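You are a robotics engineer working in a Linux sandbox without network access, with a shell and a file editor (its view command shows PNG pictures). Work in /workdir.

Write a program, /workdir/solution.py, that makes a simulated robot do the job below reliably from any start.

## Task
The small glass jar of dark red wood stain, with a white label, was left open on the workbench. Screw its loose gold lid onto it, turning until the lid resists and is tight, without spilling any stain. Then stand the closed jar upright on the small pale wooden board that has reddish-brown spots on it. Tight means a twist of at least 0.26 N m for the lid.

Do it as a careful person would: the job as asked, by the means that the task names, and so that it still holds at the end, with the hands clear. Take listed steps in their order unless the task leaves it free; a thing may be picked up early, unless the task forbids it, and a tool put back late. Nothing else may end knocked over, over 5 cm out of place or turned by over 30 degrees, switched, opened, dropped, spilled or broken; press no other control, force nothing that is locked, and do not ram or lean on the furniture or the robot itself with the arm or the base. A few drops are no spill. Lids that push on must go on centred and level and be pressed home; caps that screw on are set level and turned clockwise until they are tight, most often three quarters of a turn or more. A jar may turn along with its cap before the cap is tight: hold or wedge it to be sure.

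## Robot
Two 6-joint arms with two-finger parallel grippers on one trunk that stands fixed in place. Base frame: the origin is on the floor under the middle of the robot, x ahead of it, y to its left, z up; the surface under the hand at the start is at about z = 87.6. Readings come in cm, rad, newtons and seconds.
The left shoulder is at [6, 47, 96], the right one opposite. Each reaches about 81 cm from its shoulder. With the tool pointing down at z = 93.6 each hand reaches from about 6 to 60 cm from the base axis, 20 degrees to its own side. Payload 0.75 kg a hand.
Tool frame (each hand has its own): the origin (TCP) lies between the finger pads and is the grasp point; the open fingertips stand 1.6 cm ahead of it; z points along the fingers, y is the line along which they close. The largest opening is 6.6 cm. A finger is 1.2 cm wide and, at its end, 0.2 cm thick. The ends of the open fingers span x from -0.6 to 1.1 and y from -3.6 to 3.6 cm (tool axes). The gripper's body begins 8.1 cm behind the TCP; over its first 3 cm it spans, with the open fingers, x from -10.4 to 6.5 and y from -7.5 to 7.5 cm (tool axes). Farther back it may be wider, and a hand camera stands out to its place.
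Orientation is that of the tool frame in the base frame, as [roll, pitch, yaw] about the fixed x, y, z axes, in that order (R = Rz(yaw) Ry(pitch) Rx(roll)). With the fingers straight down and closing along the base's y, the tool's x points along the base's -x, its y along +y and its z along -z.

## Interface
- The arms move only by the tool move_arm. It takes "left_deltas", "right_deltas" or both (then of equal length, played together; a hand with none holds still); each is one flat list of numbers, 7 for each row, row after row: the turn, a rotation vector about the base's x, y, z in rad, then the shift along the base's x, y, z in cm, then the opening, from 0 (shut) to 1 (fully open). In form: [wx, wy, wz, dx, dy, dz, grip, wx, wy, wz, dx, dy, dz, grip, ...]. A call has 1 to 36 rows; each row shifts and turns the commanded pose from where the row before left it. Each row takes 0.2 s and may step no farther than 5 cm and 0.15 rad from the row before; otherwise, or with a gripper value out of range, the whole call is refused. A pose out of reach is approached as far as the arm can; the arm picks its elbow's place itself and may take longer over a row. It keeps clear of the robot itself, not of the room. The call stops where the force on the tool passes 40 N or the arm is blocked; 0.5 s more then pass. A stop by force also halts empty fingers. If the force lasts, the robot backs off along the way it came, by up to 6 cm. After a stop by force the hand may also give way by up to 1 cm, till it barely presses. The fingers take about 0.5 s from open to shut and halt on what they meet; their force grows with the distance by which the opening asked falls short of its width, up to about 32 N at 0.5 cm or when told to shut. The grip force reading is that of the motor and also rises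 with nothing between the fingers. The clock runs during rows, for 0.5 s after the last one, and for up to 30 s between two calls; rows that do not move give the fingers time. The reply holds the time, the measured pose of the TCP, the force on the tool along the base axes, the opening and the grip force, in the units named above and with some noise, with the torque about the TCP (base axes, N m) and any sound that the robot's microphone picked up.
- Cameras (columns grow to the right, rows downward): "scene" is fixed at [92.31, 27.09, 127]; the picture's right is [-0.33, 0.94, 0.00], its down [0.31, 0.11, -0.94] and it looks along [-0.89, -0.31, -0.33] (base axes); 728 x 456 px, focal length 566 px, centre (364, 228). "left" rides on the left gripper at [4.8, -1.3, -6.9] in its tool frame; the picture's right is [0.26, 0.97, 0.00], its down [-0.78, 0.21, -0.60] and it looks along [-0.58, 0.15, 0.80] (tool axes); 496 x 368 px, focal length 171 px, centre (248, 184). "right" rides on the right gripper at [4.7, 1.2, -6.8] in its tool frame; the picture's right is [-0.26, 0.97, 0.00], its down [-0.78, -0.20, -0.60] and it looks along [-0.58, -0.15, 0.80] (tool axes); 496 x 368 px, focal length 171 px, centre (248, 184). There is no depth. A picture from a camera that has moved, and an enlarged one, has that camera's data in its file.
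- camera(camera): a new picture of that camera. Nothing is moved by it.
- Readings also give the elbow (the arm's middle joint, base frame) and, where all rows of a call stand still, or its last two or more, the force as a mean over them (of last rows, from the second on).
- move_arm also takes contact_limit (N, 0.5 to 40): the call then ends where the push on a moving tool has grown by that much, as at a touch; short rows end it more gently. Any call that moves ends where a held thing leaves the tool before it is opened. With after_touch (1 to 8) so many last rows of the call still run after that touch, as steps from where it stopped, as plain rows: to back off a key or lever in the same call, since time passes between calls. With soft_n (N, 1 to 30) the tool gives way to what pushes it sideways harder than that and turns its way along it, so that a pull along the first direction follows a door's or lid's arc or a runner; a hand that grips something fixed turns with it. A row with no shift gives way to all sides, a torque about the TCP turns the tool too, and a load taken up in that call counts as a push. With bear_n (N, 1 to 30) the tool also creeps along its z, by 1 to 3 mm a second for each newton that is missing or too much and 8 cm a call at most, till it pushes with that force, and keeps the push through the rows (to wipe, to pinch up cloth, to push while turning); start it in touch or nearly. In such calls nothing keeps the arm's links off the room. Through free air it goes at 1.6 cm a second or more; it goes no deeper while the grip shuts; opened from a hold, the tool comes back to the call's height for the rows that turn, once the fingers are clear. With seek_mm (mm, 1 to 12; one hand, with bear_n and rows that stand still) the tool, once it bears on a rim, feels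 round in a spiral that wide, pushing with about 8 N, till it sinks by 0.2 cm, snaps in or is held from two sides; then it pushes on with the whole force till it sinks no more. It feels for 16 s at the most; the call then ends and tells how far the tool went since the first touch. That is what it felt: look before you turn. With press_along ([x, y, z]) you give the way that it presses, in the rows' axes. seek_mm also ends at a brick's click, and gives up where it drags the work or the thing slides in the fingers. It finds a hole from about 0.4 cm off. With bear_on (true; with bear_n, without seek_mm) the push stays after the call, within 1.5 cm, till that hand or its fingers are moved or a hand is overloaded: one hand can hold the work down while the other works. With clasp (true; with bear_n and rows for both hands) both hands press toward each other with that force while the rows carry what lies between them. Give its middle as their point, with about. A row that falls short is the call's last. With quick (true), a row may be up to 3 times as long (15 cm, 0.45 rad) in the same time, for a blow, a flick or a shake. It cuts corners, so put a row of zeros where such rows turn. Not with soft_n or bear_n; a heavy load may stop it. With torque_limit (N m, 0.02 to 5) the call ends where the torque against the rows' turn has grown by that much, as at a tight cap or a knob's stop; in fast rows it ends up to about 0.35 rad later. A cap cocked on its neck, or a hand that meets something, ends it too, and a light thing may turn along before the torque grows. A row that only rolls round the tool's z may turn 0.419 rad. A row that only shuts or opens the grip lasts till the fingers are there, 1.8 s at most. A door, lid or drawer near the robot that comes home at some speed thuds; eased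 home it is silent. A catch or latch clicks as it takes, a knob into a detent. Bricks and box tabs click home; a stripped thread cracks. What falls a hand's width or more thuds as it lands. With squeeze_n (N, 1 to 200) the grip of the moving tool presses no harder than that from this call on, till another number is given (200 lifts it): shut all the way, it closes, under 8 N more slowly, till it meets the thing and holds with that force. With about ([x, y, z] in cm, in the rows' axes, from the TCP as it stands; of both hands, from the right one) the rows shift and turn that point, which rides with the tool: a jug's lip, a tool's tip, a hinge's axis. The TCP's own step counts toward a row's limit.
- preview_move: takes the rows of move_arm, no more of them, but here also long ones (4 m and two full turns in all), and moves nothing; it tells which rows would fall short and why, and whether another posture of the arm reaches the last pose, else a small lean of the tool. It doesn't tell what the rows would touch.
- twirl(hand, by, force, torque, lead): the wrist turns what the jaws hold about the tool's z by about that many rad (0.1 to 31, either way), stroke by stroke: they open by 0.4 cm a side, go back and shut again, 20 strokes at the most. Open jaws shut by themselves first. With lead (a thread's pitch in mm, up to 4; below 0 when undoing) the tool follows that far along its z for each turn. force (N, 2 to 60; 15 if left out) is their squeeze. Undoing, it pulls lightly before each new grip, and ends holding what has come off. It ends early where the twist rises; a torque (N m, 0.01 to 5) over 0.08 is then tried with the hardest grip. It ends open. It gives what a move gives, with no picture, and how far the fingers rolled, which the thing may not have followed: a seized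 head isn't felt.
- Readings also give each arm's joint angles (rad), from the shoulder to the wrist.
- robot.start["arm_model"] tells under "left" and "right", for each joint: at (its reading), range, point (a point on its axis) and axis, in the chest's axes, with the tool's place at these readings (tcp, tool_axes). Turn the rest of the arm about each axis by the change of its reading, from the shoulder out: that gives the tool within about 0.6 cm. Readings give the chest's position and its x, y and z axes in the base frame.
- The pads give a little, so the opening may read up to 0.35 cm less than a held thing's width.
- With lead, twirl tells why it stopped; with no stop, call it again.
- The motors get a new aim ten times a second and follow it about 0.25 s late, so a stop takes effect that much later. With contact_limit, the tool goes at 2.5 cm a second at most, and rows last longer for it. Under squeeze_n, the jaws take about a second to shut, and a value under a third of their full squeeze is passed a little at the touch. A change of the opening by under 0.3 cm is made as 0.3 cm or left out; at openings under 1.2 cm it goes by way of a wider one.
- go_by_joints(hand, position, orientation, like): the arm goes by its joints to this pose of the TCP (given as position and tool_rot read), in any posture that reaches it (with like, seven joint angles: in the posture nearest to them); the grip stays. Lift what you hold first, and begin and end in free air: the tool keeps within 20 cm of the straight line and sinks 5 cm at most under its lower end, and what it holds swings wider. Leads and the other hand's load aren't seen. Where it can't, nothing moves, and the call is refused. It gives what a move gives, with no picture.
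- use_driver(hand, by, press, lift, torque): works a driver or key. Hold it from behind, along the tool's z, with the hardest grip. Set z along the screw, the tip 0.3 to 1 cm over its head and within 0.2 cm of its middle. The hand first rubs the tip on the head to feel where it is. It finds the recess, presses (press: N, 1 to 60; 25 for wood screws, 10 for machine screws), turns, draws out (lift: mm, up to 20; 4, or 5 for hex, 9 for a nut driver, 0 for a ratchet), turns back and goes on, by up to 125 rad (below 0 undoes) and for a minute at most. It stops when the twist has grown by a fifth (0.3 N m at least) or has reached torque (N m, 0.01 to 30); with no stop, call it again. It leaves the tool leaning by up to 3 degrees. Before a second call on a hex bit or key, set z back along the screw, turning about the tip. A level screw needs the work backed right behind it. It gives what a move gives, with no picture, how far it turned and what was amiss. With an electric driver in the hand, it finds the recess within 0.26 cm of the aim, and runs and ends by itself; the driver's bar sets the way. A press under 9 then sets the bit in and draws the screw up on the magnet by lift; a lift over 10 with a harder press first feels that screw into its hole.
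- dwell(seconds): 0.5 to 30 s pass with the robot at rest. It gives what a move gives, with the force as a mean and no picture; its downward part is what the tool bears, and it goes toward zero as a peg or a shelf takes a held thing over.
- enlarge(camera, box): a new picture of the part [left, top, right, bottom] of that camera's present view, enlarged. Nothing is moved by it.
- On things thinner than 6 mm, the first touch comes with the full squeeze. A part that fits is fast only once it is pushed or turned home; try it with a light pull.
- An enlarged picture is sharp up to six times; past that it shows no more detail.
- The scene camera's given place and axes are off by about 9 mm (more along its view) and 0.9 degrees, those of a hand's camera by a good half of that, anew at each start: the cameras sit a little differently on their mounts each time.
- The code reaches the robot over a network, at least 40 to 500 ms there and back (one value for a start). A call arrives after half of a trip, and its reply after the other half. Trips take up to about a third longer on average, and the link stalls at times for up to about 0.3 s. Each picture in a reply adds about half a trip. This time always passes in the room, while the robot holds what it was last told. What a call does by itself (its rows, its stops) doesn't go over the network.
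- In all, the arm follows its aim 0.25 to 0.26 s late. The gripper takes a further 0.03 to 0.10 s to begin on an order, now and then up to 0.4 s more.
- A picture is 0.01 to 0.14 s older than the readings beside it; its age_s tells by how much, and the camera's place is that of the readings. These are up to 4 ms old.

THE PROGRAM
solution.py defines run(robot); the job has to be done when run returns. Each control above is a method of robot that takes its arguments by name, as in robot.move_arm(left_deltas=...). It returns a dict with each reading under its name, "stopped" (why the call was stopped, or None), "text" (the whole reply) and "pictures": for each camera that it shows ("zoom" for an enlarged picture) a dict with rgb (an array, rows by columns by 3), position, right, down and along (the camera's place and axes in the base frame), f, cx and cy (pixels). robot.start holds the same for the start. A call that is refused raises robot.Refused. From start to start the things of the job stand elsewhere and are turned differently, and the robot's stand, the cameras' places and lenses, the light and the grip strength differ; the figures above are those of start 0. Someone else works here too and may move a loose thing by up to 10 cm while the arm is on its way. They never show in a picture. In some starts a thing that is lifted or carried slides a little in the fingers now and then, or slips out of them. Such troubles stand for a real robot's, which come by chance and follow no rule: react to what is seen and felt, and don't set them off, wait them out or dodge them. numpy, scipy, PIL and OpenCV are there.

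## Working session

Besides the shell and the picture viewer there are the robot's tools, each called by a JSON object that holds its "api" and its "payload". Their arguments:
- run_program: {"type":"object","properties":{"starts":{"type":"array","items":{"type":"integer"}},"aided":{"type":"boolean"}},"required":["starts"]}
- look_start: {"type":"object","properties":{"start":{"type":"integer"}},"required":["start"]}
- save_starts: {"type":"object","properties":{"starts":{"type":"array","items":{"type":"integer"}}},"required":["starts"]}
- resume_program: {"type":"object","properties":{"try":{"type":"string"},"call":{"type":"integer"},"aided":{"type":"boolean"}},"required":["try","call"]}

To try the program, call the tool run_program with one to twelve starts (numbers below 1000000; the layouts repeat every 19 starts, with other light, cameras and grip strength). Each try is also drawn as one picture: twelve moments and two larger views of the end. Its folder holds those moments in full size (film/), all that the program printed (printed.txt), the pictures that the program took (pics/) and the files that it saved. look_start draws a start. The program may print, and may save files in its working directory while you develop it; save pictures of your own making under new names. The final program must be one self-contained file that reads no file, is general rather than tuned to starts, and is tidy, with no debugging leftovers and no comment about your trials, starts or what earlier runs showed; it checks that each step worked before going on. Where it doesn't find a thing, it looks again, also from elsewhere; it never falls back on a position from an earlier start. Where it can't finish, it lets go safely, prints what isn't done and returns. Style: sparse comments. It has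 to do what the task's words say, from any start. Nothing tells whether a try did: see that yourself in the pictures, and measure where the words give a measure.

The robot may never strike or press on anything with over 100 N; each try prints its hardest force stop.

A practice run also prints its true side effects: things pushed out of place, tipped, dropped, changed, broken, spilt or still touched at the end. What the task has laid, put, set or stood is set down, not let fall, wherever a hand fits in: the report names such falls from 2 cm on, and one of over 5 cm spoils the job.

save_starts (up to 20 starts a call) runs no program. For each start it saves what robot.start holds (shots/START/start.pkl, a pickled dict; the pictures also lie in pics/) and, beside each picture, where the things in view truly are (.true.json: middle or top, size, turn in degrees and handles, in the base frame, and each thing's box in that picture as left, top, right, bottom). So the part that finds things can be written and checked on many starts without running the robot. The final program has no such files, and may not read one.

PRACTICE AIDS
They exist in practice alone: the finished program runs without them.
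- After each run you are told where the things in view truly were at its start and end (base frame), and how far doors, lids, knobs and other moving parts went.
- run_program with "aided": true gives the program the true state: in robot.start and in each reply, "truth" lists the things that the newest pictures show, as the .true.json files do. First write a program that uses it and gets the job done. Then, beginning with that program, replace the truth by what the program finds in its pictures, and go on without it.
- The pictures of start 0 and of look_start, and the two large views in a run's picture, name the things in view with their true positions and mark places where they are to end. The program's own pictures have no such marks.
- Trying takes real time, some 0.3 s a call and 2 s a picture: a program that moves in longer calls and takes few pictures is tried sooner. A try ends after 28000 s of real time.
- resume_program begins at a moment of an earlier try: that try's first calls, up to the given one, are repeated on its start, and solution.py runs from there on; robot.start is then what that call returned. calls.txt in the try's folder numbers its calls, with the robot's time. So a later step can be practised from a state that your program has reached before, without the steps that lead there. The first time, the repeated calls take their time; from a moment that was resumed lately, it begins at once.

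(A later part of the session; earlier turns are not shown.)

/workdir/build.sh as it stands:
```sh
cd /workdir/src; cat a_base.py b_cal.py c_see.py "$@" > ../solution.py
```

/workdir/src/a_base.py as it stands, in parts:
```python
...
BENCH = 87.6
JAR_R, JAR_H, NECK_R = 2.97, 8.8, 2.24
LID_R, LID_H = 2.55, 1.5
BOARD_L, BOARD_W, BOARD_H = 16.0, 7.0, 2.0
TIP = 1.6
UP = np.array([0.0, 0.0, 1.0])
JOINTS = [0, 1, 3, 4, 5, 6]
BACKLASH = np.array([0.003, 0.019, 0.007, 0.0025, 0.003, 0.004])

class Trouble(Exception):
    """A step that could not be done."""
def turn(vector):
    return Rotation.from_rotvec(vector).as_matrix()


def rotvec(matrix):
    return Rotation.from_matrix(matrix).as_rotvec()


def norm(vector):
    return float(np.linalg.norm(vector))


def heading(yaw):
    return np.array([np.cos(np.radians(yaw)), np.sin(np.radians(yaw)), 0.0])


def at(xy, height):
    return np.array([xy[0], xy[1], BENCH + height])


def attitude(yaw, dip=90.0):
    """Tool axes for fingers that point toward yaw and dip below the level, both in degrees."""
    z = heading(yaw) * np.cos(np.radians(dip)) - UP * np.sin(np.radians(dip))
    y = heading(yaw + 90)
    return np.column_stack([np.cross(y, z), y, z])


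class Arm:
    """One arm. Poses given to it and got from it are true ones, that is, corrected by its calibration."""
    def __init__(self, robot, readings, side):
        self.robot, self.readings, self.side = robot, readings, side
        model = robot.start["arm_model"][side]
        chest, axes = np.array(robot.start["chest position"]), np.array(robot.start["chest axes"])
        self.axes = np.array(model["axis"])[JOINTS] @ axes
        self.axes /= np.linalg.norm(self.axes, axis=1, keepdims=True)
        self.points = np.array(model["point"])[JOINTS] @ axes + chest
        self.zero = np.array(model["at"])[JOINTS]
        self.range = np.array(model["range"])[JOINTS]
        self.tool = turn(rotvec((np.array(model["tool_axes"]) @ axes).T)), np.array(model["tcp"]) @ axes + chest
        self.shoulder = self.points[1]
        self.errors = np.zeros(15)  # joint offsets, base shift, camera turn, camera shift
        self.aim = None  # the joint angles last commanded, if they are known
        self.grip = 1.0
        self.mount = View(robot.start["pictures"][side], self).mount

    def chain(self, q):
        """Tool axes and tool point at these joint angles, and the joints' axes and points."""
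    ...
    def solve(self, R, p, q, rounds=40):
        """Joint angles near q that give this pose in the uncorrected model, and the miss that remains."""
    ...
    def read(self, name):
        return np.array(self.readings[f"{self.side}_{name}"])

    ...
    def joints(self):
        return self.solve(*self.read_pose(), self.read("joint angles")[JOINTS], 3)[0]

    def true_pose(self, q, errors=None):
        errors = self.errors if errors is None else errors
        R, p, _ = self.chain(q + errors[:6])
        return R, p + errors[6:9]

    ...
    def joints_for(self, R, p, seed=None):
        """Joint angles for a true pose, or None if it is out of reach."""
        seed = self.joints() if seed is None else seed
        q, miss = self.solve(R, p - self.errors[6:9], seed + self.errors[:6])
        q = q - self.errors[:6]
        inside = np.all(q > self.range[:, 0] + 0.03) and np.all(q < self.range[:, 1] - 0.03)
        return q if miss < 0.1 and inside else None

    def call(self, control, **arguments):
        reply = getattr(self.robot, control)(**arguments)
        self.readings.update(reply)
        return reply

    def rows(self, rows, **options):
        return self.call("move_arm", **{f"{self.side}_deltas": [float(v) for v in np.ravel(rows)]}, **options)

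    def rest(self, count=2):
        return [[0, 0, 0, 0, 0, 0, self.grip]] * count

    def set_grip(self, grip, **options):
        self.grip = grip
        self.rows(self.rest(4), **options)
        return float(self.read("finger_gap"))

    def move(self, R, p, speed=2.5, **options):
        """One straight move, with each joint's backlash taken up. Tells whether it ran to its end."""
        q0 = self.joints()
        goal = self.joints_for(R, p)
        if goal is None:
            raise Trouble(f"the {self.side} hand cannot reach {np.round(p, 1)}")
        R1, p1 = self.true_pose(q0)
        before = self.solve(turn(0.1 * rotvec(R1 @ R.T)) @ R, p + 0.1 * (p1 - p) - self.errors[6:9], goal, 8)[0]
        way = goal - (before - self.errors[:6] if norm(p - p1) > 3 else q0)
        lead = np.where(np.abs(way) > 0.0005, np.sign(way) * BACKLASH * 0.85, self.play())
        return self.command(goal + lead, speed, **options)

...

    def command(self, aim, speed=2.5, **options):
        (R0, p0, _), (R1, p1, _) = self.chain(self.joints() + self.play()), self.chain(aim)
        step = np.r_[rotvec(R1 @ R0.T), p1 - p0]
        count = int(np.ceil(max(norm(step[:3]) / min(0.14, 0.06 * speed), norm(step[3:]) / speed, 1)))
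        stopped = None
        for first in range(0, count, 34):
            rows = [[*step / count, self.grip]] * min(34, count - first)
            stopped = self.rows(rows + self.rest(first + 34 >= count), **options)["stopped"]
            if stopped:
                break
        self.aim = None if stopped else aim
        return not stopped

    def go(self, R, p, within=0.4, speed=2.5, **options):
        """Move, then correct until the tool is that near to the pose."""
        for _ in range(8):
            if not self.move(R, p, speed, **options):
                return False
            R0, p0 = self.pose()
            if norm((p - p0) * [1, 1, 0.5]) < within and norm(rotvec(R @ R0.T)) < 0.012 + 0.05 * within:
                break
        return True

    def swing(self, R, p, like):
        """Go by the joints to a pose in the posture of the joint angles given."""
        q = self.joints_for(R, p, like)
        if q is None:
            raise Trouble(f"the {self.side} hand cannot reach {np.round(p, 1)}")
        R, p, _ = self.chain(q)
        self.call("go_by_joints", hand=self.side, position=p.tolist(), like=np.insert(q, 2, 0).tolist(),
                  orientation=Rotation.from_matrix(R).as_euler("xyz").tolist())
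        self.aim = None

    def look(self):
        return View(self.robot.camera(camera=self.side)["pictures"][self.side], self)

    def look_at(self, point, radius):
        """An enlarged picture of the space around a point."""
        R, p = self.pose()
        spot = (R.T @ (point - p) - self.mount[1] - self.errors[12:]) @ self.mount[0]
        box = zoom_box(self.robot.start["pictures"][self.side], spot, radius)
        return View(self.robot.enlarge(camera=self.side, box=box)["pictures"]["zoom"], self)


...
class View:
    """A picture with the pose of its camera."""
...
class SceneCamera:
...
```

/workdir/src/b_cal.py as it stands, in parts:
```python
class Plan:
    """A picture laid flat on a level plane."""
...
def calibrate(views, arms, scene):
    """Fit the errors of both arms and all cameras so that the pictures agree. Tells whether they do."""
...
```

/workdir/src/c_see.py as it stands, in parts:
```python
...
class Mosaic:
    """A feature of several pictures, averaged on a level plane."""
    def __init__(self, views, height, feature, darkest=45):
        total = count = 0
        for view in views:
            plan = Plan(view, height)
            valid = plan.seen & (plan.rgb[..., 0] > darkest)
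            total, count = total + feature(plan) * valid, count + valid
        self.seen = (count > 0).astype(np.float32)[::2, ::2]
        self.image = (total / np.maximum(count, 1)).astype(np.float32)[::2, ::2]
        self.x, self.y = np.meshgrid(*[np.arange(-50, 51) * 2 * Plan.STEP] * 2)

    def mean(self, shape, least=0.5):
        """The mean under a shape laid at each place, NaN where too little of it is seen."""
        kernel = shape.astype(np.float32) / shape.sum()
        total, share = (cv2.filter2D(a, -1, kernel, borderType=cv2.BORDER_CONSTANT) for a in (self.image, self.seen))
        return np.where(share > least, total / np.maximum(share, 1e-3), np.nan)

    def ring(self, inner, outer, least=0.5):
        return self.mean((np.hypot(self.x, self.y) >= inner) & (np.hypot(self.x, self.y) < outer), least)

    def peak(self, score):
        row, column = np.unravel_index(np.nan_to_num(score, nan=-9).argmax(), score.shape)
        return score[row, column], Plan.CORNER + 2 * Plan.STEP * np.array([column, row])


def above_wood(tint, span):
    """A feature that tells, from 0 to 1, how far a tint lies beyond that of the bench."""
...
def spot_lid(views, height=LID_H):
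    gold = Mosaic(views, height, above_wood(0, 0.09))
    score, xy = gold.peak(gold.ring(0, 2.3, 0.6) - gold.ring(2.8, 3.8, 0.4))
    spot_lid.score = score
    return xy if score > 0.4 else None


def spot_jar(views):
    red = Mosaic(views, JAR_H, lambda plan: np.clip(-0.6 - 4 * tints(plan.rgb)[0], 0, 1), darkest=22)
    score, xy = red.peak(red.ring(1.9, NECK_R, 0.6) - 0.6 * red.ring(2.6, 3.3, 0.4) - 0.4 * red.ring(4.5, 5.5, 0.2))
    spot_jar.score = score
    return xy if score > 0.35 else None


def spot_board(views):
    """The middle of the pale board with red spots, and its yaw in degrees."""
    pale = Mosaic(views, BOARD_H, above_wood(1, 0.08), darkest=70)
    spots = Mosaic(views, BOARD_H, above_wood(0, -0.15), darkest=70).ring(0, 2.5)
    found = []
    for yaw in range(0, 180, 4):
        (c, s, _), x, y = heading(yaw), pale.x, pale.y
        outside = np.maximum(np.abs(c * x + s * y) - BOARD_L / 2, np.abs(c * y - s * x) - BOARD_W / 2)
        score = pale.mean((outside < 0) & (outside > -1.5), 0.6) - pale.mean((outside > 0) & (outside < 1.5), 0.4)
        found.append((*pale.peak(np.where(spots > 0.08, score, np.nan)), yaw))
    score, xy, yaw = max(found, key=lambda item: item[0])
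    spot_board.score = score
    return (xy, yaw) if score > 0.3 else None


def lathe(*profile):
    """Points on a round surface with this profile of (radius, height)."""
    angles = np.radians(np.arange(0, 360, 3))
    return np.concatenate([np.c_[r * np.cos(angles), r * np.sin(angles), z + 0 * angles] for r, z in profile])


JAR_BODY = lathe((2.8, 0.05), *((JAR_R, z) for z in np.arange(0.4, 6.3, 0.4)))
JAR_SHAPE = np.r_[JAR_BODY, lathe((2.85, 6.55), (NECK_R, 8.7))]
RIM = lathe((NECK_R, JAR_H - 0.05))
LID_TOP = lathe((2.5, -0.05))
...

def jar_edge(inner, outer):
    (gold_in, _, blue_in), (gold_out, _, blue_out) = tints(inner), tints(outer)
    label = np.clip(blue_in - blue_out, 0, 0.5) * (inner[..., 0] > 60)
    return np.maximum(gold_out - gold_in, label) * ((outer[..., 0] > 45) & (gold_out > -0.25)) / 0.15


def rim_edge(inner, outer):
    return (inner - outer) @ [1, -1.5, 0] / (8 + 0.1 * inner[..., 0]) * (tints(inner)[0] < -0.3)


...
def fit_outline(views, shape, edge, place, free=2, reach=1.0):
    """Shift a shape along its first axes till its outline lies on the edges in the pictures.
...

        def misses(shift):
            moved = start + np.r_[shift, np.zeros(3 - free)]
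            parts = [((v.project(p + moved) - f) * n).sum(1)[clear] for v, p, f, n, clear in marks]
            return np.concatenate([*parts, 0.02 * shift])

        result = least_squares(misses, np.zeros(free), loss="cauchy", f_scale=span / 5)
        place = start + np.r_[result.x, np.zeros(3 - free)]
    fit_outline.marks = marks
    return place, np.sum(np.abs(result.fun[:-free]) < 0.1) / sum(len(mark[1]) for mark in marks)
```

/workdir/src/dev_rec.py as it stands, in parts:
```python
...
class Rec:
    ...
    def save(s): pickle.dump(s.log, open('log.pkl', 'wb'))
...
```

```bash
cd /workdir; export OMP_NUM_THREADS=1
python3 - <<'E'
s=open('src/a_base.py').read()
a=s.index('    def move(self'); b=s.index('    def look(self):\n        return View(self.robot.camera(camera=self.side)')
s=s[:a]+'''    def command(self, aim, speed=2.5, **options):
        """Take the commanded pose straight to that of these joint angles. Tells whether it got there."""
        (R0, p0, _), (R1, p1, _) = self.chain(self.aim), self.chain(aim)
        step = np.r_[rotvec(R1 @ R0.T), p1 - p0]
        count = int(np.ceil(max(norm(step[:3]) / min(0.14, 0.06 * speed), norm(step[3:]) / speed, 1)))
        for first in range(0, count, 34):
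            rows = [[*step / count, self.grip]] * min(34, count - first)
            if self.rows(rows + self.rest(first + 34 >= count), **options)["stopped"]:
                return False
        self.aim = aim
        return True

    def move(self, R, p, speed=2.5, free=True, **options):
        """One straight move, with each joint's backlash taken up. Unless free, it may end against something."""
        start, goal = self.joints(), self.joints_for(R, p)
        if goal is None:
            raise Trouble(f"the {self.side} hand cannot reach {np.round(p, 1)}")
        R1, p1 = self.true_pose(start)
        before = self.solve(turn(0.1 * rotvec(R1 @ R.T)) @ R, p + 0.1 * (p1 - p) - self.errors[6:9], goal, 8)[0]
        way = goal - (before - self.errors[:6] if norm(p - p1) > 3 else start)
        lead = np.sign(way) * BACKLASH * (np.abs(way) > 0.2 * BACKLASH)
        if not self.command(goal + lead, speed, **options):
            return False
        if free:
            now = self.joints()
            followed = ((now - start) * np.sign(lead) > 0.003) & (speed < 1.5)
            self.aim = now + np.where(followed, lead, np.clip(self.aim - now, -1.5 * BACKLASH, 1.5 * BACKLASH))
        return True

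    def go(self, R, p, within=0.4, speed=2.5, **options):
        """Move, then correct until the tool is that near to the pose."""
        for _ in range(6):
            if not self.move(R, p, speed, **options):
                return False
            R0, p0 = self.pose()
            note("   go", self.side, p0 - p, np.degrees(rotvec(R0 @ R.T)))
            if norm((p - p0) * [1, 1, 0.5]) < within and norm(rotvec(R @ R0.T)) < 0.012 + 0.05 * within:
                break
            speed = min(speed, 1.0)
        return True

'''+s[b:]
s=s.replace("BACKLASH = np.array([0.003, 0.019, 0.007, 0.0025, 0.003, 0.004])","BACKLASH = np.array([0.0026, 0.017, 0.006, 0.0022, 0.0026, 0.0035])")
s=s.replace('''        self.aim = None  # the joint angles last commanded, if they are known
''','''        self.aim = self.joints()  # the joint angles last commanded
''')
a=s.index('    def call(self'); b=s.index('    def rest(self')
s=s[:a]+'''    def rows(self, rows, **options):
        reply = self.robot.move_arm(**{f"{self.side}_deltas": [float(v) for v in np.ravel(rows)]}, **options)
        self.readings.update(reply)
        if reply["stopped"]:
            note("stopped", self.side, reply["stopped"][:110])
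            self.aim = self.joints()
        return reply

'''+s[b:]
s=s.replace('''    def set_grip(self, grip, **options):
        self.grip = grip
        self.rows(self.rest(4), **options)
        return float(self.read("finger_gap"))
''','''    def set_grip(self, grip, squeeze=200):
        self.grip = grip
        self.rows(self.rest(4), squeeze_n=squeeze)

    def holds(self, radius):
        return self.grip == 0 and -0.5 < self.read("finger_gap") - 2 * radius < 0.2
''')
open('src/a_base.py','w').write(s)

s=open('src/c_see.py').read()
a=s.index('def spot_board'); b=s.index('def lathe')
s=s[:a]+'''def spot_board(views, last=None):
    """The middle and yaw of the pale board: the one with red spots, or the one near where it last was."""
    pale = Mosaic(views, BOARD_H, above_wood(1, 0.08), darkest=70)
    if last is None:
        penalty = Mosaic(views, BOARD_H, above_wood(0, -0.15), darkest=70).ring(0, 2.5)
        penalty = np.where(penalty > 0.08, 0, np.nan)
    else:
        penalty = np.linalg.norm(pale.places - last[0], axis=-1)
        penalty = np.where(penalty < 13, 0.01 * penalty, np.nan)
    found = []
    for yaw in range(0, 180, 5):
        outside = board_gap(np.stack([pale.x, pale.y], -1), (0, yaw))
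        score = pale.mean((outside < 0) & (outside > -1.5)) - pale.mean((outside > 0) & (outside < 1.5), 0.4)
        found.append((*pale.peak(score - penalty), yaw))
    score, xy, yaw = max(found, key=lambda item: item[0])
    note("spot_board", xy, yaw, score)
    return (xy, yaw) if score > 0.5 else None


def board_gap(xy, board):
    """How far outside the board's edge these places lie."""
    middle, yaw = board
    along, across = (np.abs((xy - middle) @ heading(yaw + quarter)[:2]) for quarter in (0, 90))
    return np.maximum(along - BOARD_L / 2, across - BOARD_W / 2)


'''+s[b:]
s=s.replace('''        self.x, self.y = np.meshgrid(*[np.arange(-50, 51) * 2 * Plan.STEP] * 2)
''','''        self.x, self.y = np.meshgrid(*[np.arange(-50, 51) * 2 * Plan.STEP] * 2)
        self.places = Plan.CORNER + 2 * Plan.STEP * np.indices(self.image.shape).transpose(1, 2, 0)[..., ::-1]
''').replace('''        row, column = np.unravel_index(np.nan_to_num(score, nan=-9).argmax(), score.shape)
        return score[row, column], Plan.CORNER + 2 * Plan.STEP * np.array([column, row])''','''        score = np.nan_to_num(score, nan=-np.inf)
        return score.max(), self.places.reshape(-1, 2)[score.argmax()]''')
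s=s.replace('    spot_lid.score = score\n','    note("spot_lid", xy, score)\n').replace('    spot_jar.score = score\n','    note("spot_jar", xy, score)\n')
a=s.index('JAR_BODY'); b=s.index('RIM = ')
s=s[:a]+s[b:]
a=s.index('def jar_edge'); b=s.index('def rim_edge')
s=s[:a]+s[b:]
s=s.replace("    fit_outline.marks = marks\n","    fit_outline.marks = marks  # DEV\n")
s=s.replace("RIM = lathe((NECK_R, JAR_H - 0.05))","RIM = lathe((NECK_R, -0.05))")
open('src/c_see.py','w').write(s)
E
cat > src/d_job.py <<'E'
RIGHT_LOOKS = [(30, -4, 16, 0, 90), (38, -14, 16, 15, 90), (36, -10, 15, -50, 90), (30, -12, 17, 50, 90),
               (32, -14, 23, -10, 90)]  # x, y, height, yaw, dip
LEFT_LOOKS = [(32, 24, 22, 0, 90), (41, 17, 16, 20, 90), (34, 6, 18, -50, 90), (33, 7, 18, -25, 60),
              (32, 10, 16, -15, 38)]
RIGHT_REST = (28, -24, 24, 0, 90)
JAR_IN_HAND = np.array([0.3, 0.0, 0.8])  # tool axes
HAND_CAMERA = np.array([5.5, -1.3, -9.3])  # tool axes; the lowest part of the left hand when it grips the jar
GRIP_HEIGHT = 5.2
CARRY_DIP, HOLD_DIP = 27, 14  # the flatter hand leaves room above the jar for the other
SEATED, CLOSED = 9.45, 9.15  # heights of the lid's top over the jar's foot
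STROKE = 90
TIGHT = 0.47  # N m as read, which includes the wrist's own friction


class Again(Trouble):
    """A step that went wrong in a way that a new try can mend."""


def pose_of(x, y, height, yaw, dip):
    return attitude(yaw, dip), at((x, y), height)


def bearing(way):
    return np.degrees(np.arctan2(way[..., 1], way[..., 0]))


class Job:
    def __init__(self, robot):
        readings = dict(robot.start)
        self.left, self.right = Arm(robot, readings, "left"), Arm(robot, readings, "right")
        self.scene = SceneCamera(robot)
        self.jar = self.lid = self.board = self.bench = None
        self.floor = 0.0  # what the jar stands on
        self.dip = CARRY_DIP
        self.lid_on = self.closed = self.placed = False

    def survey(self):
        """Calibrate the arms and find the things."""
        views = []
        for shift in (0, 3):
            self.left.move(*pose_of(*LEFT_LOOKS[0]))
            for arm, looks in ((self.right, RIGHT_LOOKS), (self.left, LEFT_LOOKS)):
                for x, y, height, yaw, dip in looks:
                    arm.move(*pose_of(x + shift, y - shift, height, yaw + 4 * shift, dip))
                    views.append(arm.look())
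                if arm is self.right:
                    arm.move(*pose_of(*RIGHT_REST))
            if calibrate([*views, self.scene.look()], [self.left, self.right], self.scene):
                break
        else:
            raise Trouble("the cameras could not be calibrated")
        save_cal(self)  # DEV
        self.jar, self.lid, self.board = spot_jar(views), spot_lid(views), spot_board(views)
        wood = Mosaic(views, 0, lambda plan: plan.wood)
        wood.image, wood.seen = (wood.image > 0.4).astype(np.float32), np.ones_like(wood.seen)
        self.bench = wood.places[::4, ::4][wood.ring(3.5, 4.6)[::4, ::4] > 0.9]
        if self.lid is None:
            self.find_lid()
            self.right.move(*pose_of(*RIGHT_REST))
        if self.board is None:
            self.board = self.search(self.left, spot_board, "board")

    def search(self, arm, spot, name, skip=0):
        """Look for a thing from where the hand is, then from other places."""
        looks = LEFT_LOOKS if arm is self.left else RIGHT_LOOKS
        for look in [None, *looks][skip:]:
            if look:
                R, p = arm.pose()
                arm.move(R, at(p, max(p[2] - BENCH, 18)))
                x, y, height, yaw, dip = look
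                arm.move(*pose_of(x, y, max(height, 22), yaw, dip))
            found = spot([arm.look(), self.scene.look()])
            if found is not None:
                return found
        raise Trouble(f"the {name} was not found")

    def side_yaw(self, xy):
        return bearing(xy - self.left.shoulder[:2]) + 30

    def side_pose(self, xy, height, dip=None, back=0.0):
        """The left hand's pose for a grip at this height on a jar at xy, or some way back from it."""
        yaw = self.side_yaw(xy)
        R = attitude(yaw, dip or self.dip)
        return R, at(xy, height) - R @ JAR_IN_HAND - back * heading(yaw)

    def measure_jar(self, arm, reach=1.0, free=2):
        """The middle of the jar's top as the hand's camera sees it, or None."""
        shape, edge, height = (LID_TOP, lid_edge, CLOSED) if self.lid_on else (RIM, rim_edge, JAR_H)
        guess = at(self.jar, self.floor + height)
        top, share = fit_outline([arm.look_at(guess, 3.2 + reach)], shape, edge, guess, free, reach)
        note("measure_jar", arm.side, top, share, truth("stain jar"))
        return top if share > 0.45 else None

    def find_jar(self):
        spot = (lambda views: spot_lid(views, self.floor + CLOSED)) if self.lid_on else spot_jar
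        for attempt in range(4):
            if self.jar is None or attempt:
                self.jar = self.search(self.left, spot, "jar", skip=max(attempt - 1, 0))
            self.left.move(*self.side_pose(self.jar, self.floor + 16, 50, back=2))
            top = self.measure_jar(self.left)
            if top is not None:
                self.jar = top[:2]
                return
        raise Trouble("the jar was not found standing upright")

    def grip_jar(self):
        self.find_jar()
        self.dip = CARRY_DIP
        self.left.go(*self.side_pose(self.jar, self.floor + 13.5, back=3))
        top = self.measure_jar(self.left, 0.6)
        if top is None:
            raise Again("the jar has been moved")
        across = heading(self.side_yaw(self.jar) + 90)[:2]
        self.jar = self.jar + across * ((top[:2] - self.jar) @ across)
        self.left.go(*self.side_pose(self.jar, self.floor + 7.9), within=0.15, speed=1.4)
        self.clasp_jar()

    def clasp_jar(self):
        self.left.go(*self.side_pose(self.jar, self.floor + GRIP_HEIGHT), within=0.2, speed=1.0)
        self.left.set_grip(0, squeeze=40)
        note("clasp", self.left.read("finger_gap"), self.left.read("finger_force"), look_truth(self, "stain jar"))
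        if not self.left.holds(JAR_R):
            self.leave_jar()
            raise Again("the grip on the jar missed")

    def leave_jar(self):
        self.left.set_grip(1)
        R, p = self.left.pose()
        self.left.move(R, p + 2.7 * UP - 1.5 * heading(bearing(R[:, 2])), speed=1.0)
        self.left.move(R, at(p, self.floor + 14) - 5 * heading(bearing(R[:, 2])))

    def carry_jar(self, goal, floor):
        """Carry the jar just over the bench, higher only over the board or the lid."""
        path = np.linspace(self.jar, goal, 40)
        poses = [self.side_pose(xy, 0) for xy in path]
        hand = np.array([(p + R @ HAND_CAMERA)[:2] for R, p in poses])
        near = (board_gap(path, self.board) < JAR_R + 2) | (self.dip == HOLD_DIP) & (board_gap(hand, self.board) < 3.5)
        if not self.lid_on:
            near |= np.linalg.norm(path - self.lid, axis=1) < JAR_R + LID_R + 1.5
        low, high = self.floor + 1.0, BOARD_H + 1.3
        stops = [(path[0], low), (goal, low)]
        if near.any():
            stops[1:] = [(path[near.argmax()], low), (path[near.argmax()], high), (goal, high)]
        for xy, height in stops:
            self.left.go(*self.side_pose(xy, height + GRIP_HEIGHT), within=0.25, speed=1.2)
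            self.jar = self.jar_in_hand()
            note("carry", xy, height, self.left.read("finger_gap"), look_truth(self, "stain jar"))
            if not self.left.holds(JAR_R):
                self.floor = BOARD_H * (board_gap(self.jar, self.board) < 0)
                self.leave_jar()
                raise Again("the jar slipped out of the hand")
        self.floor = floor

    def jar_in_hand(self):
        R, p = self.left.pose()
        return (p + R @ JAR_IN_HAND)[:2]

    def lower_jar(self):
        self.left.move(*self.side_pose(self.jar, self.floor + GRIP_HEIGHT - 0.3), speed=0.5, free=False)
        self.jar = self.jar_in_hand()
        note("lowered", self.left.pose()[1] - self.side_pose(self.jar, self.floor + GRIP_HEIGHT)[1], look_truth(self, "stain jar"))

    def room_to_work(self, xy, slack=0.0):
        """Whether a jar at xy is in the right hand's reach, with both hands clear of the board and the lid."""
        yaw = np.radians(self.side_yaw(xy))
        hand = xy - 10.3 * np.stack([np.cos(yaw), np.sin(yaw)], -1)
        return ((np.linalg.norm(xy - self.right.shoulder[:2], axis=-1) < 50 + slack)
                & (board_gap(xy, self.board) > 5.5 - slack) & (board_gap(hand, self.board) > 4.5 - slack)
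                & (np.linalg.norm(xy - self.lid, axis=-1) > 9.5 - slack)
                & (np.linalg.norm(hand - self.lid, axis=-1) > 15 - slack))

    def hold_jar(self):
        """End with the left hand holding the jar down on the bench, where the right hand can work on it."""
        if self.left.holds(JAR_R) and self.dip == HOLD_DIP:
            if self.lid_on or self.room_to_work(self.jar, 1.5):
                return
            self.right.move(*pose_of(*RIGHT_REST))
            self.leave_jar()
        self.grip_jar()
        if self.floor or not self.room_to_work(self.jar, 0.5):
            spots = self.bench[self.room_to_work(self.bench)]
            if not len(spots):
                raise Trouble("there is no free place on the bench that both hands reach")
            self.carry_jar(spots[np.linalg.norm(spots - self.jar, axis=1).argmin()], 0.0)
            self.lower_jar()
        self.left.set_grip(1)
        self.dip = HOLD_DIP
        self.clasp_jar()
        self.lower_jar()

    def measure_lid(self, reach=1.0):
        guess = at(self.lid, LID_H)
        top, share = fit_outline([self.right.look_at(guess, 3.2 + reach)], LID_TOP, lid_edge, guess, 2, reach)
        note("measure_lid", top, share, truth("lid"))
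        if share > 0.4:
            self.lid = top[:2]
        return share > 0.4

    def lid_yaw(self):
        """Fingers across the line from the jar, so that they pass it by."""
        return 0 if self.jar is None else float(np.clip(bearing(self.lid - self.jar), -90, 50))

    def find_lid(self):
        for attempt in range(4):
            if self.lid is None or attempt:
                self.lid = self.search(self.right, spot_lid, "lid", skip=max(attempt - 1, 0))
            self.right.move(attitude(self.lid_yaw()), at(self.lid, 13))
            if self.measure_lid():
                return
        raise Trouble("the lid was not found lying top up")

    def pick_lid(self):
        self.find_lid()
        if not self.room_to_work(self.jar, 1.5):
            raise Again("the lid lies too near to the jar")
        R = attitude(self.lid_yaw())
        self.right.go(R, at(self.lid, 4.2), speed=2.0)
        if not self.measure_lid(0.6):
            self.right.move(R, at(self.lid, 13))
            raise Again("the lid has been moved")
        self.right.move(R, at(self.lid, 3.0), speed=0.8)
        self.right.go(R, at(self.lid, TIP + 0.25), within=0.12, speed=0.8)
        self.right.set_grip(0, squeeze=40)
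        note("picked", self.right.read("finger_gap"), self.right.read("finger_force"))
        self.right.move(R, at(self.lid, 13))
        self.check_lid_held()

    def check_lid_held(self):
        if not self.right.holds(LID_R):
            self.right.set_grip(1)
            R, p = self.right.pose()
            self.right.move(R, at(p, 16))
            raise Again("the lid is not in the hand")

    def lid_in_hand(self):
        """The middle of the lid's top in the tool's axes."""
        R, p = self.right.pose()
        top, share = fit_outline([self.right.look_at(p, 4.2)], LID_TOP, lid_edge, p + R @ [0, 0, 0.4], 3, 0.6)
        note("lid in hand", R.T @ (top - p), share, truth("lid"))
        return R.T @ (top - p)

    def set_lid(self):
        """Set the lid level on the neck."""
        right, yaw = self.right, self.side_yaw(self.jar)
        right.move(attitude(yaw), at(self.jar, 13.3) + 4.7 * heading(yaw))
        self.check_lid_held()
        mouth = self.measure_jar(right, free=3)
        if mouth is None:
            raise Trouble("the mouth of the jar cannot be seen")
        self.jar = mouth[:2]
        R = attitude(yaw + STROKE / 2)
        right.go(R, at(mouth, JAR_H + 4.2), speed=2.0)
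        self.check_lid_held()
        held = self.lid_in_hand()
        seat = at(mouth, SEATED) - R @ held
        for height in (2.6, 1.9, 1.35):
            right.move(R, seat + height * UP, speed=0.4)
            note("descent", right.pose()[1] - seat, np.degrees(right.pose()[0][:2, 2]))
        self.check_lid_held()
        right.move(R, seat - 0.3 * UP, speed=0.3, free=False)
        note("seated", right.pose()[1] - seat, np.degrees(right.pose()[0][:2, 2]), look_truth(self, "lid"), truth("stain jar"))
        if right.pose()[1][2] > seat[2] + 0.3:
            right.rows(right.rest(3), bear_n=6, seek_mm=4)
            note("sought", right.pose()[1] - seat, np.degrees(right.pose()[0][:2, 2]), look_truth(self, "lid"), truth("stain jar"))
        if right.pose()[1][2] > seat[2] + 0.3:
            raise Trouble("the lid does not go onto the neck")
        self.lid_on = True

    def regrip_lid(self, height):
        right = self.right
        right.set_grip(0.92)
        pose = attitude(self.side_yaw(self.jar) + STROKE / 2), at(self.jar, height + 0.3)
        right.go(*pose, within=0.12)
        top, share = fit_outline([right.look_at(pose[1], 4.2)], LID_TOP, lid_edge, at(self.jar, height), 3, 0.5)
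        note("regrip", top - at(self.jar, height), top[2] - BENCH, share, truth("lid"), truth("stain jar"))
        right.set_grip(0)
        R, p = right.pose()
        right.move(R, p - 0.15 * UP, speed=0.5, free=False)

    def twist(self, angle, speed, **options):
        """Turn the lid clockwise by the last joint alone. Gives the angle turned, in degrees, and the torque."""
        before = self.right.joints()[5]
        self.right.command(self.right.aim + [0, 0, 0, 0, 0, np.radians(angle)], speed, **options)
        return np.degrees(self.right.joints()[5] - before), float(self.right.read("ft_torque")[2])

    def screw(self):
        turned = 0.0
        for stroke in range(8):
            if stroke:
                self.regrip_lid(max(SEATED - turned / 900, CLOSED))
            angle, torque = self.twist(STROKE, 1.6, torque_limit=0.2)
            turned += angle
            note("stroke", angle, torque, self.right.pose()[1], np.degrees(self.right.pose()[0][:2, 2]), look_truth(self, "lid"), truth("stain jar"))
            if self.right.readings["stopped"]:
                break
        self.regrip_lid(CLOSED)
        for _ in range(14):
            angle, torque = self.twist(2, 1.0)
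            turned += angle
            note("finish", turned, torque, self.left.read("ft_torque")[2], self.right.read("finger_gap"), look_truth(self, "lid"))
            if torque > TIGHT:
                self.closed = True
                break
        self.right.set_grip(1)
        R, p = self.right.pose()
        self.right.move(R, p + 4 * UP, speed=1.4)
        if not self.closed:
            raise Trouble("the lid does not get tight")

    def close_jar(self):
        self.hold_jar()
        if not self.lid_on:
            self.pick_lid()
            self.set_lid()
        self.screw()

    def watch_board(self):
        views = [self.right.look_at(at(self.board[0], BOARD_H), 17), self.scene.look()]
        return spot_board(views, self.board)

    def stand_on_board(self):
        post = np.array([35.0, -16.0])
        R, p = self.right.pose()
        self.right.move(R, at((p[:2] + post) / 2, 19))
        self.right.move(attitude(bearing(self.board[0] - post)), at(post, 21))
        if not self.left.holds(JAR_R):
            self.grip_jar()
        self.board = self.watch_board() or self.board
        self.carry_jar(self.board[0], BOARD_H)
        self.board = self.watch_board() or self.board
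        self.lower_jar()
        self.leave_jar()
        self.find_jar()
        note("final", self.jar - self.board[0])
        self.placed = True

    def let_go(self):
        pass


def persist(step, tries=6):
    for _ in range(tries):
        try:
            return step()
        except Again as trouble:
            reason = trouble
            note("again", trouble)
    raise Trouble(reason)


def run(robot):
    job = Job(robot)
    try:
        job.survey()
        persist(job.close_jar)
        persist(job.stand_on_board)
    except (Trouble, robot.Refused) as trouble:
        job.let_go()
        print(f"Not done: {trouble}")
E
cat > src/z_dev.py <<'E'


_run = run
def note(*a):
    f = lambda x: '%.2f' % x if isinstance(x, (float, np.floating)) or (isinstance(x, np.ndarray) and x.ndim == 0) else str(x)
    OUT.write('%d t%.0f ' % (len(REC.log) - 1, next(r['time'] for _, _, r in REC.log[::-1] if 'time' in r)) + ' '.join(map(f, a)) + '\n'); OUT.flush()
def truth(n):
    t = REC.T.get(n)
    return '' if t is None else '<%s %s tilt %s yaw %s>' % (n[-3:], t['centre'], t['tilt'], t['yaw'])
def look_truth(job, n):
    if not REC.T: return ''
    (job.right if n == 'lid' else job.left).look()
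    return truth(n)
def save_cal(job):
    pickle.dump({'left': job.left.errors, 'right': job.right.errors, 'scene': job.scene.errors}, open('cal.pkl', 'wb'))
def run(robot):
    global REC, OUT
    REC, OUT = Rec(robot), open('out.txt', 'w')
    try: _run(REC)
    finally: REC.save()
E
sed -i "s/    ns={}/    ns={'note':lambda *a:None}/" dv.py
sh build.sh d_job.py dev_rec.py z_dev.py; python3 -c "import solution"
```

```text
(no output)
```

{"api": "run_program", "payload": {"starts": [0,1], "aided": true}}

```text
start 0: the program ran to its end; ended at 179 s after 124 calls; force stops 0; side effects: none; picture: runs/011_start0/film.png
truly, at the start (base frame, cm): stain jar middle [35.5, 5.7, 92.0], turned 47.0 degrees; maple blank middle [36.3, 20.0, 88.6], turned 74.0 degrees; lid middle [39.0, -10.0, 88.3], turned -90.0 degrees; felt rubbing block middle [57.0, -16.0, 89.1], turned -10.0 degrees; guitar neck middle [63.0, 24.3, 89.1], turned 90.0 degrees
truly, at the end (base frame, cm): stain jar middle [35.6, 11.5, 92.0], turned 50.0 degrees; maple blank middle [36.3, 20.0, 88.6], turned 74.0 degrees; lid middle [35.6, 11.5, 96.0], turned 68.0 degrees; felt rubbing block middle [57.0, -16.0, 89.1], turned -10.0 degrees; guitar neck middle [63.0, 24.3, 89.1], turned 90.0 degrees; truss rod wrench middle [66.3, -34.6, 88.5], turned 177.0 degrees; spliced lead middle [72.0, -13.9, 87.8], turned -10.0 degrees; sixth tuning key middle [57.7, 44.8, 88.6], turned to -0.0 degrees (shut 0.0, open 360.0); capo middle [67.4, -39.3, 88.5], turned -90.0 degrees
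truly, parts that move: capo jaw turns from 10 (shut) to -8 (open) degrees: -0 at the start, -0 to -0 on the way, -0 at the end; sixth tuning key turns from 0 (shut) to 360 (open) degrees: -0 at the start, -0 to -0 on the way, -0 at the end; fourth tuning key turns from 0 (shut) to 360 (open) degrees: -0 at the start, -0 to -0 on the way, -0 at the end; fifth tuning key turns from 0 (shut) to 360 (open) degrees: -0 at the start, -0 to -0 on the way, -0 at the end
Not done: the left hand cannot reach [ 61.5   3.9 104.4]

start 1: the program ran to its end; ended at 298 s after 148 calls; force stops 0; side effects: none; picture: runs/011_start1/film.png
truly, at the start (base frame, cm): stain jar middle [35.7, 0.3, 92.0], turned -31.0 degrees; maple blank middle [35.5, 17.0, 88.6], turned 74.0 degrees; lid middle [39.0, -15.0, 88.3], turned -90.0 degrees; felt rubbing block middle [57.0, -21.0, 89.1], turned -10.0 degrees; guitar neck middle [63.0, 19.3, 89.1], turned 90.0 degrees; sixth tuning key middle [57.7, 39.8, 88.6], turned to -0.0 degrees (shut 0.0, open 360.0)
truly, at the end (base frame, cm): stain jar middle [35.1, 16.8, 94.0], turned -24.0 degrees; maple blank middle [35.5, 17.0, 88.6], turned 74.0 degrees; lid middle [35.1, 16.8, 98.0], turned 96.0 degrees; felt rubbing block middle [57.0, -21.0, 89.1], turned -10.0 degrees; guitar neck middle [63.0, 19.3, 89.1], turned 90.0 degrees; sixth tuning key middle [57.7, 39.8, 88.6], turned to -0.0 degrees (shut 0.0, open 360.0); fifth tuning key middle [57.7, 43.4, 88.6], turned to -0.0 degrees (shut 0.0, open 360.0); fourth tuning key middle [57.7, 47.0, 88.6], turned to -0.0 degrees (shut 0.0, open 360.0); spliced lead middle [72.0, -18.9, 87.8], turned -10.0 degrees
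truly, parts that move: sixth tuning key turns from 0 (shut) to 360 (open) degrees: -0 at the start, -0 to -0 on the way, -0 at the end; fifth tuning key turns from 0 (shut) to 360 (open) degrees: -0 at the start, -0 to -0 on the way, -0 at the end; fourth tuning key turns from 0 (shut) to 360 (open) degrees: -0 at the start, -0 to -0 on the way, -0 at the end; capo jaw turns from 10 (shut) to -8 (open) degrees: -0 at the start, -0 to -0 on the way, -0 at the end; first tuning key turns from 0 (shut) to 360 (open) degrees: 0 at the start, 0 to 0 on the way, 0 at the end; second tuning key turns from 0 (shut) to 360 (open) degrees: 0 at the start, 0 to 0 on the way, 0 at the end; third tuning key turns from 0 (shut) to 360 (open) degrees: 0 at the start, 0 to 0 on the way, 0 at the end
Not done: the jar was not found standing upright
```

```bash
cd /workdir; grep -v "   go" runs/011_start0/out.txt | cut -c1-190; echo; grep -v "   go" runs/011_start1/out.txt | cut -c1-190 | head -60
```

```text
23 t25 spot_jar [35.2  5.8] 0.60
23 t25 spot_lid [ 38.6 -10. ] 0.72
23 t25 spot_board [36.6 19.8] 165 0.81
25 t57 measure_jar left [35.38  5.69 96.4 ] 0.97 <jar [35.5, 5.7, 92.0] tilt 0 yaw 47.0>
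27 t58 measure_jar left [35.38  5.74 96.4 ] 0.72 <jar [35.5, 5.7, 92.0] tilt 0 yaw 47.0>
31 t64 clasp 5.81 31.50 <jar [35.5, 5.9, 92.0] tilt 0 yaw 47.0>
34 t66 carry [35.4   5.73] 1.00 5.81 <jar [35.7, 5.8, 93.1] tilt 0 yaw 48.0>
37 t70 carry [31.  -3.8] 1.00 5.77 <jar [31.4, -3.9, 93.1] tilt 2 yaw 42.0>
39 t72 lowered [-0.    0.01 -0.02] <jar [31.3, -4.0, 92.1] tilt 2 yaw 42.0>
43 t76 clasp 5.77 31.80 <jar [31.4, -4.1, 92.0] tilt 0 yaw 41.0>
45 t78 lowered [-0.    0.01  0.29] <jar [31.4, -4.1, 92.0] tilt 0 yaw 42.0>
47 t80 measure_lid [ 38.63 -10.11  89.1 ] 0.91 <lid [39.0, -10.0, 88.3] tilt 0 yaw -90.0>
49 t82 measure_lid [ 38.65 -10.11  89.1 ] 0.74 <lid [39.0, -10.0, 88.3] tilt 0 yaw -90.0>
55 t89 picked 4.88 32.00
58 t92 measure_jar right [31.13 -4.19 96.41] 0.97 <jar [31.4, -4.2, 92.0] tilt 0 yaw 42.0>
60 t95 lid in hand [-0.01  0.01  0.52] 0.57 <lid [31.6, -3.9, 99.7] tilt 1 yaw -40.0>
61 t96 descent [0.04 0.12 2.14] [-0.63 -0.6 ]
62 t97 descent [-0.03 -0.06  0.89] [-0.51 -1.09]
63 t98 descent [0.01 0.03 0.74] [-0.38 -0.4 ]
65 t100 seated [-0.03 -0.02 -0.04] [0.05 0.02] <lid [31.4, -4.2, 96.3] tilt 0 yaw -39.0> <jar [31.4, -4.2, 92.0] tilt 0 yaw 42.0>
67 t105 stroke 90.52 0.12 [31.02 -4.32 98.16] [ 1.37 -2.09] <lid [31.3, -4.4, 97.0] tilt 2 yaw -129.0> <jar [31.4, -4.5, 92.8] tilt 2 yaw 34.0>
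70 t109 regrip [-0.08 -0.12  0.13] 9.48 0.53 <lid [31.3, -4.3, 96.3] tilt 1 yaw -129.0> <jar [31.4, -4.4, 92.1] tilt 1 yaw 34.0>
74 t118 stroke 90.67 0.04 [31.08 -4.44 97.45] [ 0.81 -2.52] <lid [31.3, -4.4, 96.4] tilt 2 yaw 142.0> <jar [31.4, -4.5, 92.2] tilt 2 yaw 34.0>
78 t124 regrip [-0.1  -0.1   0.04] 9.29 0.50 <lid [31.4, -4.3, 96.2] tilt 1 yaw 142.0> <jar [31.4, -4.4, 92.0] tilt 1 yaw 34.0>
81 t132 stopped right stopped in row 17 (right hand): the torque grew by the amount asked; the commanded pose is now the measured on
82 t132 stroke 84.31 -0.33 [30.92 -4.42 97.38] [ 1.18 -2.37] <lid [31.3, -4.4, 96.2] tilt 2 yaw 59.0> <jar [31.3, -4.6, 92.2] tilt 2 yaw 34.0>
87 t138 regrip [-0.18 -0.22  0.13] 9.28 0.55 <lid [31.2, -4.4, 96.1] tilt 1 yaw 59.0> <jar [31.3, -4.5, 92.1] tilt 1 yaw 34.0>
91 t142 finish 266.25 0.33 -0.11 4.92 <lid [31.3, -4.3, 96.1] tilt 2 yaw 59.0>
93 t143 finish 268.18 0.36 -0.21 4.88 <lid [31.3, -4.3, 96.1] tilt 2 yaw 57.0>
95 t144 finish 270.29 0.47 -0.16 4.88 <lid [31.3, -4.3, 96.1] tilt 2 yaw 55.0>
97 t146 finish 272.18 0.40 -0.20 4.88 <lid [31.3, -4.3, 96.1] tilt 2 yaw 54.0>
99 t147 finish 273.98 0.50 -0.20 4.88 <lid [31.3, -4.3, 96.1] tilt 2 yaw 52.0>
105 t154 spot_board [36.6 20. ] 165 0.82
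108 t161 carry [31.13 -4.19] 1.00 5.88 <jar [31.5, -4.5, 93.5] tilt 2 yaw 34.0>
115 t170 carry [34.78 11.94] 1.00 5.00 <jar [35.6, 11.5, 92.0] tilt 0 yaw 50.0>
118 t175 again the jar slipped out of the hand
122 t178 measure_jar left [34.26 11.69 96.75] 0.26 <jar [35.6, 11.5, 92.0] tilt 0 yaw 50.0>
124 t178 spot_lid [63.8  3.6] 0.42

23 t38 spot_jar [35.8  0.4] 0.68
23 t38 spot_lid [ 39.  -14.8] 0.75
23 t38 spot_board [35.6 17.2] 165 0.86
25 t72 measure_jar left [35.85  0.48 96.4 ] 0.89 <jar [35.7, 0.3, 92.0] tilt 0 yaw -31.0>
27 t74 measure_jar left [36.24  0.45 96.4 ] 0.67 <jar [35.7, 0.3, 92.0] tilt 0 yaw -31.0>
32 t84 clasp 5.92 32.70 <jar [35.7, 0.4, 92.0] tilt 0 yaw -31.0>
35 t88 carry [35.92  0.61] 1.00 5.92 <jar [35.7, 0.4, 92.8] tilt 1 yaw -31.0>
37 t91 carry [33.4 -5.4] 1.00 5.92 <jar [33.3, -5.6, 93.1] tilt 1 yaw -36.0>
39 t94 lowered [-0.    0.01  0.12] <jar [33.2, -5.6, 92.0] tilt 1 yaw -37.0>
44 t104 clasp 5.90 32.90 <jar [33.3, -5.6, 92.0] tilt 0 yaw -37.0>
46 t106 lowered [-0.    0.   -0.17] <jar [33.4, -5.6, 92.0] tilt 0 yaw -37.0>
48 t110 measure_lid [ 39.15 -14.86  89.1 ] 0.98 <lid [39.0, -15.0, 88.3] tilt 0 yaw -90.0>
50 t113 measure_lid [ 39.15 -14.86  89.1 ] 0.91 <lid [39.0, -15.0, 88.3] tilt 0 yaw -90.0>
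56 t124 picked 4.90 32.60
59 t128 measure_jar right [33.59 -5.67 96.47] 1.00 <jar [33.4, -5.8, 92.0] tilt 1 yaw -37.0>
62 t134 lid in hand [-0.01 -0.02  0.16] 0.65 <lid [33.4, -6.0, 99.4] tilt 1 yaw -17.0>
63 t137 descent [0.06 0.04 2.47] [0.16 0.11]
64 t139 descent [-0.01 -0.01  1.99] [-0.04 -0.07]
65 t140 descent [0.   0.03 1.49] [0.04 0.06]
67 t143 seated [-0.06 -0.08 -0.05] [0.22 0.1 ] <lid [33.4, -5.9, 96.3] tilt 0 yaw -17.0> <jar [33.4, -5.9, 92.0] tilt 0 yaw -37.0>
69 t149 stroke 90.40 0.04 [33.54 -5.71 97.07] [ 0.79 -2.33] <lid [33.4, -5.9, 96.2] tilt 0 yaw -106.0> <jar [33.4, -5.9, 92.0] tilt 0 yaw -37.0>
73 t158 regrip [-0.05 -0.08  0.01] 9.36 0.69 <lid [33.4, -5.9, 96.2] tilt 0 yaw -106.0> <jar [33.4, -5.9, 92.0] tilt 0 yaw -37.0>
77 t168 stroke 90.47 0.13 [33.42 -5.83 97.26] [ 0.75 -2.16] <lid [33.3, -5.9, 96.1] tilt 1 yaw 164.0> <jar [33.3, -6.0, 92.0] tilt 1 yaw -38.0>
85 t181 regrip [-0.15 -0.11  0.05] 9.30 0.76 <lid [33.3, -5.9, 96.1] tilt 1 yaw 164.0> <jar [33.3, -6.0, 92.0] tilt 1 yaw -38.0>
88 t190 stopped right stopped in row 16 (right hand): the torque grew by the amount asked; the commanded pose is now the measured on
89 t190 stroke 78.41 -0.38 [33.42 -5.79 97.13] [ 0.95 -2.22] <lid [33.2, -5.8, 96.1] tilt 2 yaw 87.0> <jar [33.2, -6.0, 92.1] tilt 2 yaw -39.0>
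95 t201 regrip [-0.22 -0.05  0.07] 9.22 0.75 <lid [33.2, -5.8, 96.1] tilt 2 yaw 87.0> <jar [33.2, -6.0, 92.1] tilt 2 yaw -39.0>
99 t207 finish 260.13 0.37 -0.38 4.88 <lid [33.2, -5.8, 96.1] tilt 2 yaw 87.0>
101 t209 finish 261.47 0.39 -0.35 4.88 <lid [33.2, -5.8, 96.1] tilt 2 yaw 85.0>
103 t212 finish 263.54 0.41 -0.30 4.88 <lid [33.2, -5.8, 96.1] tilt 2 yaw 83.0>
105 t214 finish 265.65 0.41 -0.38 4.88 <lid [33.2, -5.8, 96.1] tilt 2 yaw 81.0>
107 t216 finish 267.33 0.50 -0.36 4.88 <lid [33.2, -5.8, 96.1] tilt 2 yaw 80.0>
113 t227 spot_board [35.6 17. ] 165 0.77
115 t235 carry [33.59 -5.67] 1.00 5.81 <jar [33.3, -6.0, 93.0] tilt 1 yaw -41.0>
118 t242 carry [34.88  8.86] 1.00 5.81 <jar [34.6, 8.6, 93.3] tilt 1 yaw -32.0>
120 t245 carry [34.88  8.86] 3.30 5.81 <jar [34.5, 8.8, 95.2] tilt 0 yaw -31.0>
123 t250 carry [35.6 17. ] 3.30 5.81 <jar [35.1, 16.9, 95.3] tilt 0 yaw -24.0>
125 t250 spot_board [35.6 17. ] 165 0.58
127 t259 lowered [-0.   -0.   -0.12] <jar [35.1, 16.8, 94.0] tilt 0 yaw -24.0>
132 t269 measure_jar left [35.25 17.01 98.75] 0.36 <jar [35.1, 16.8, 94.0] tilt 0 yaw -24.0>
134 t269 spot_lid [65.2 39.2] 0.57
136 t276 measure_jar left [64.66 39.79 98.75] 0.06 <jar [35.1, 16.8, 94.0] tilt 0 yaw -24.0>
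140 t283 spot_lid [35.  16.8] 0.51
142 t287 measure_jar left [34.2  17.11 98.75] 0.23 <jar [35.1, 16.8, 94.0] tilt 0 yaw -24.0>
146 t292 spot_lid [35.4 16.8] 0.48
148 t296 measure_jar left [35.26 17.01 98.75] 0.32 <jar [35.1, 16.8, 94.0] tilt 0 yaw -24.0>
```

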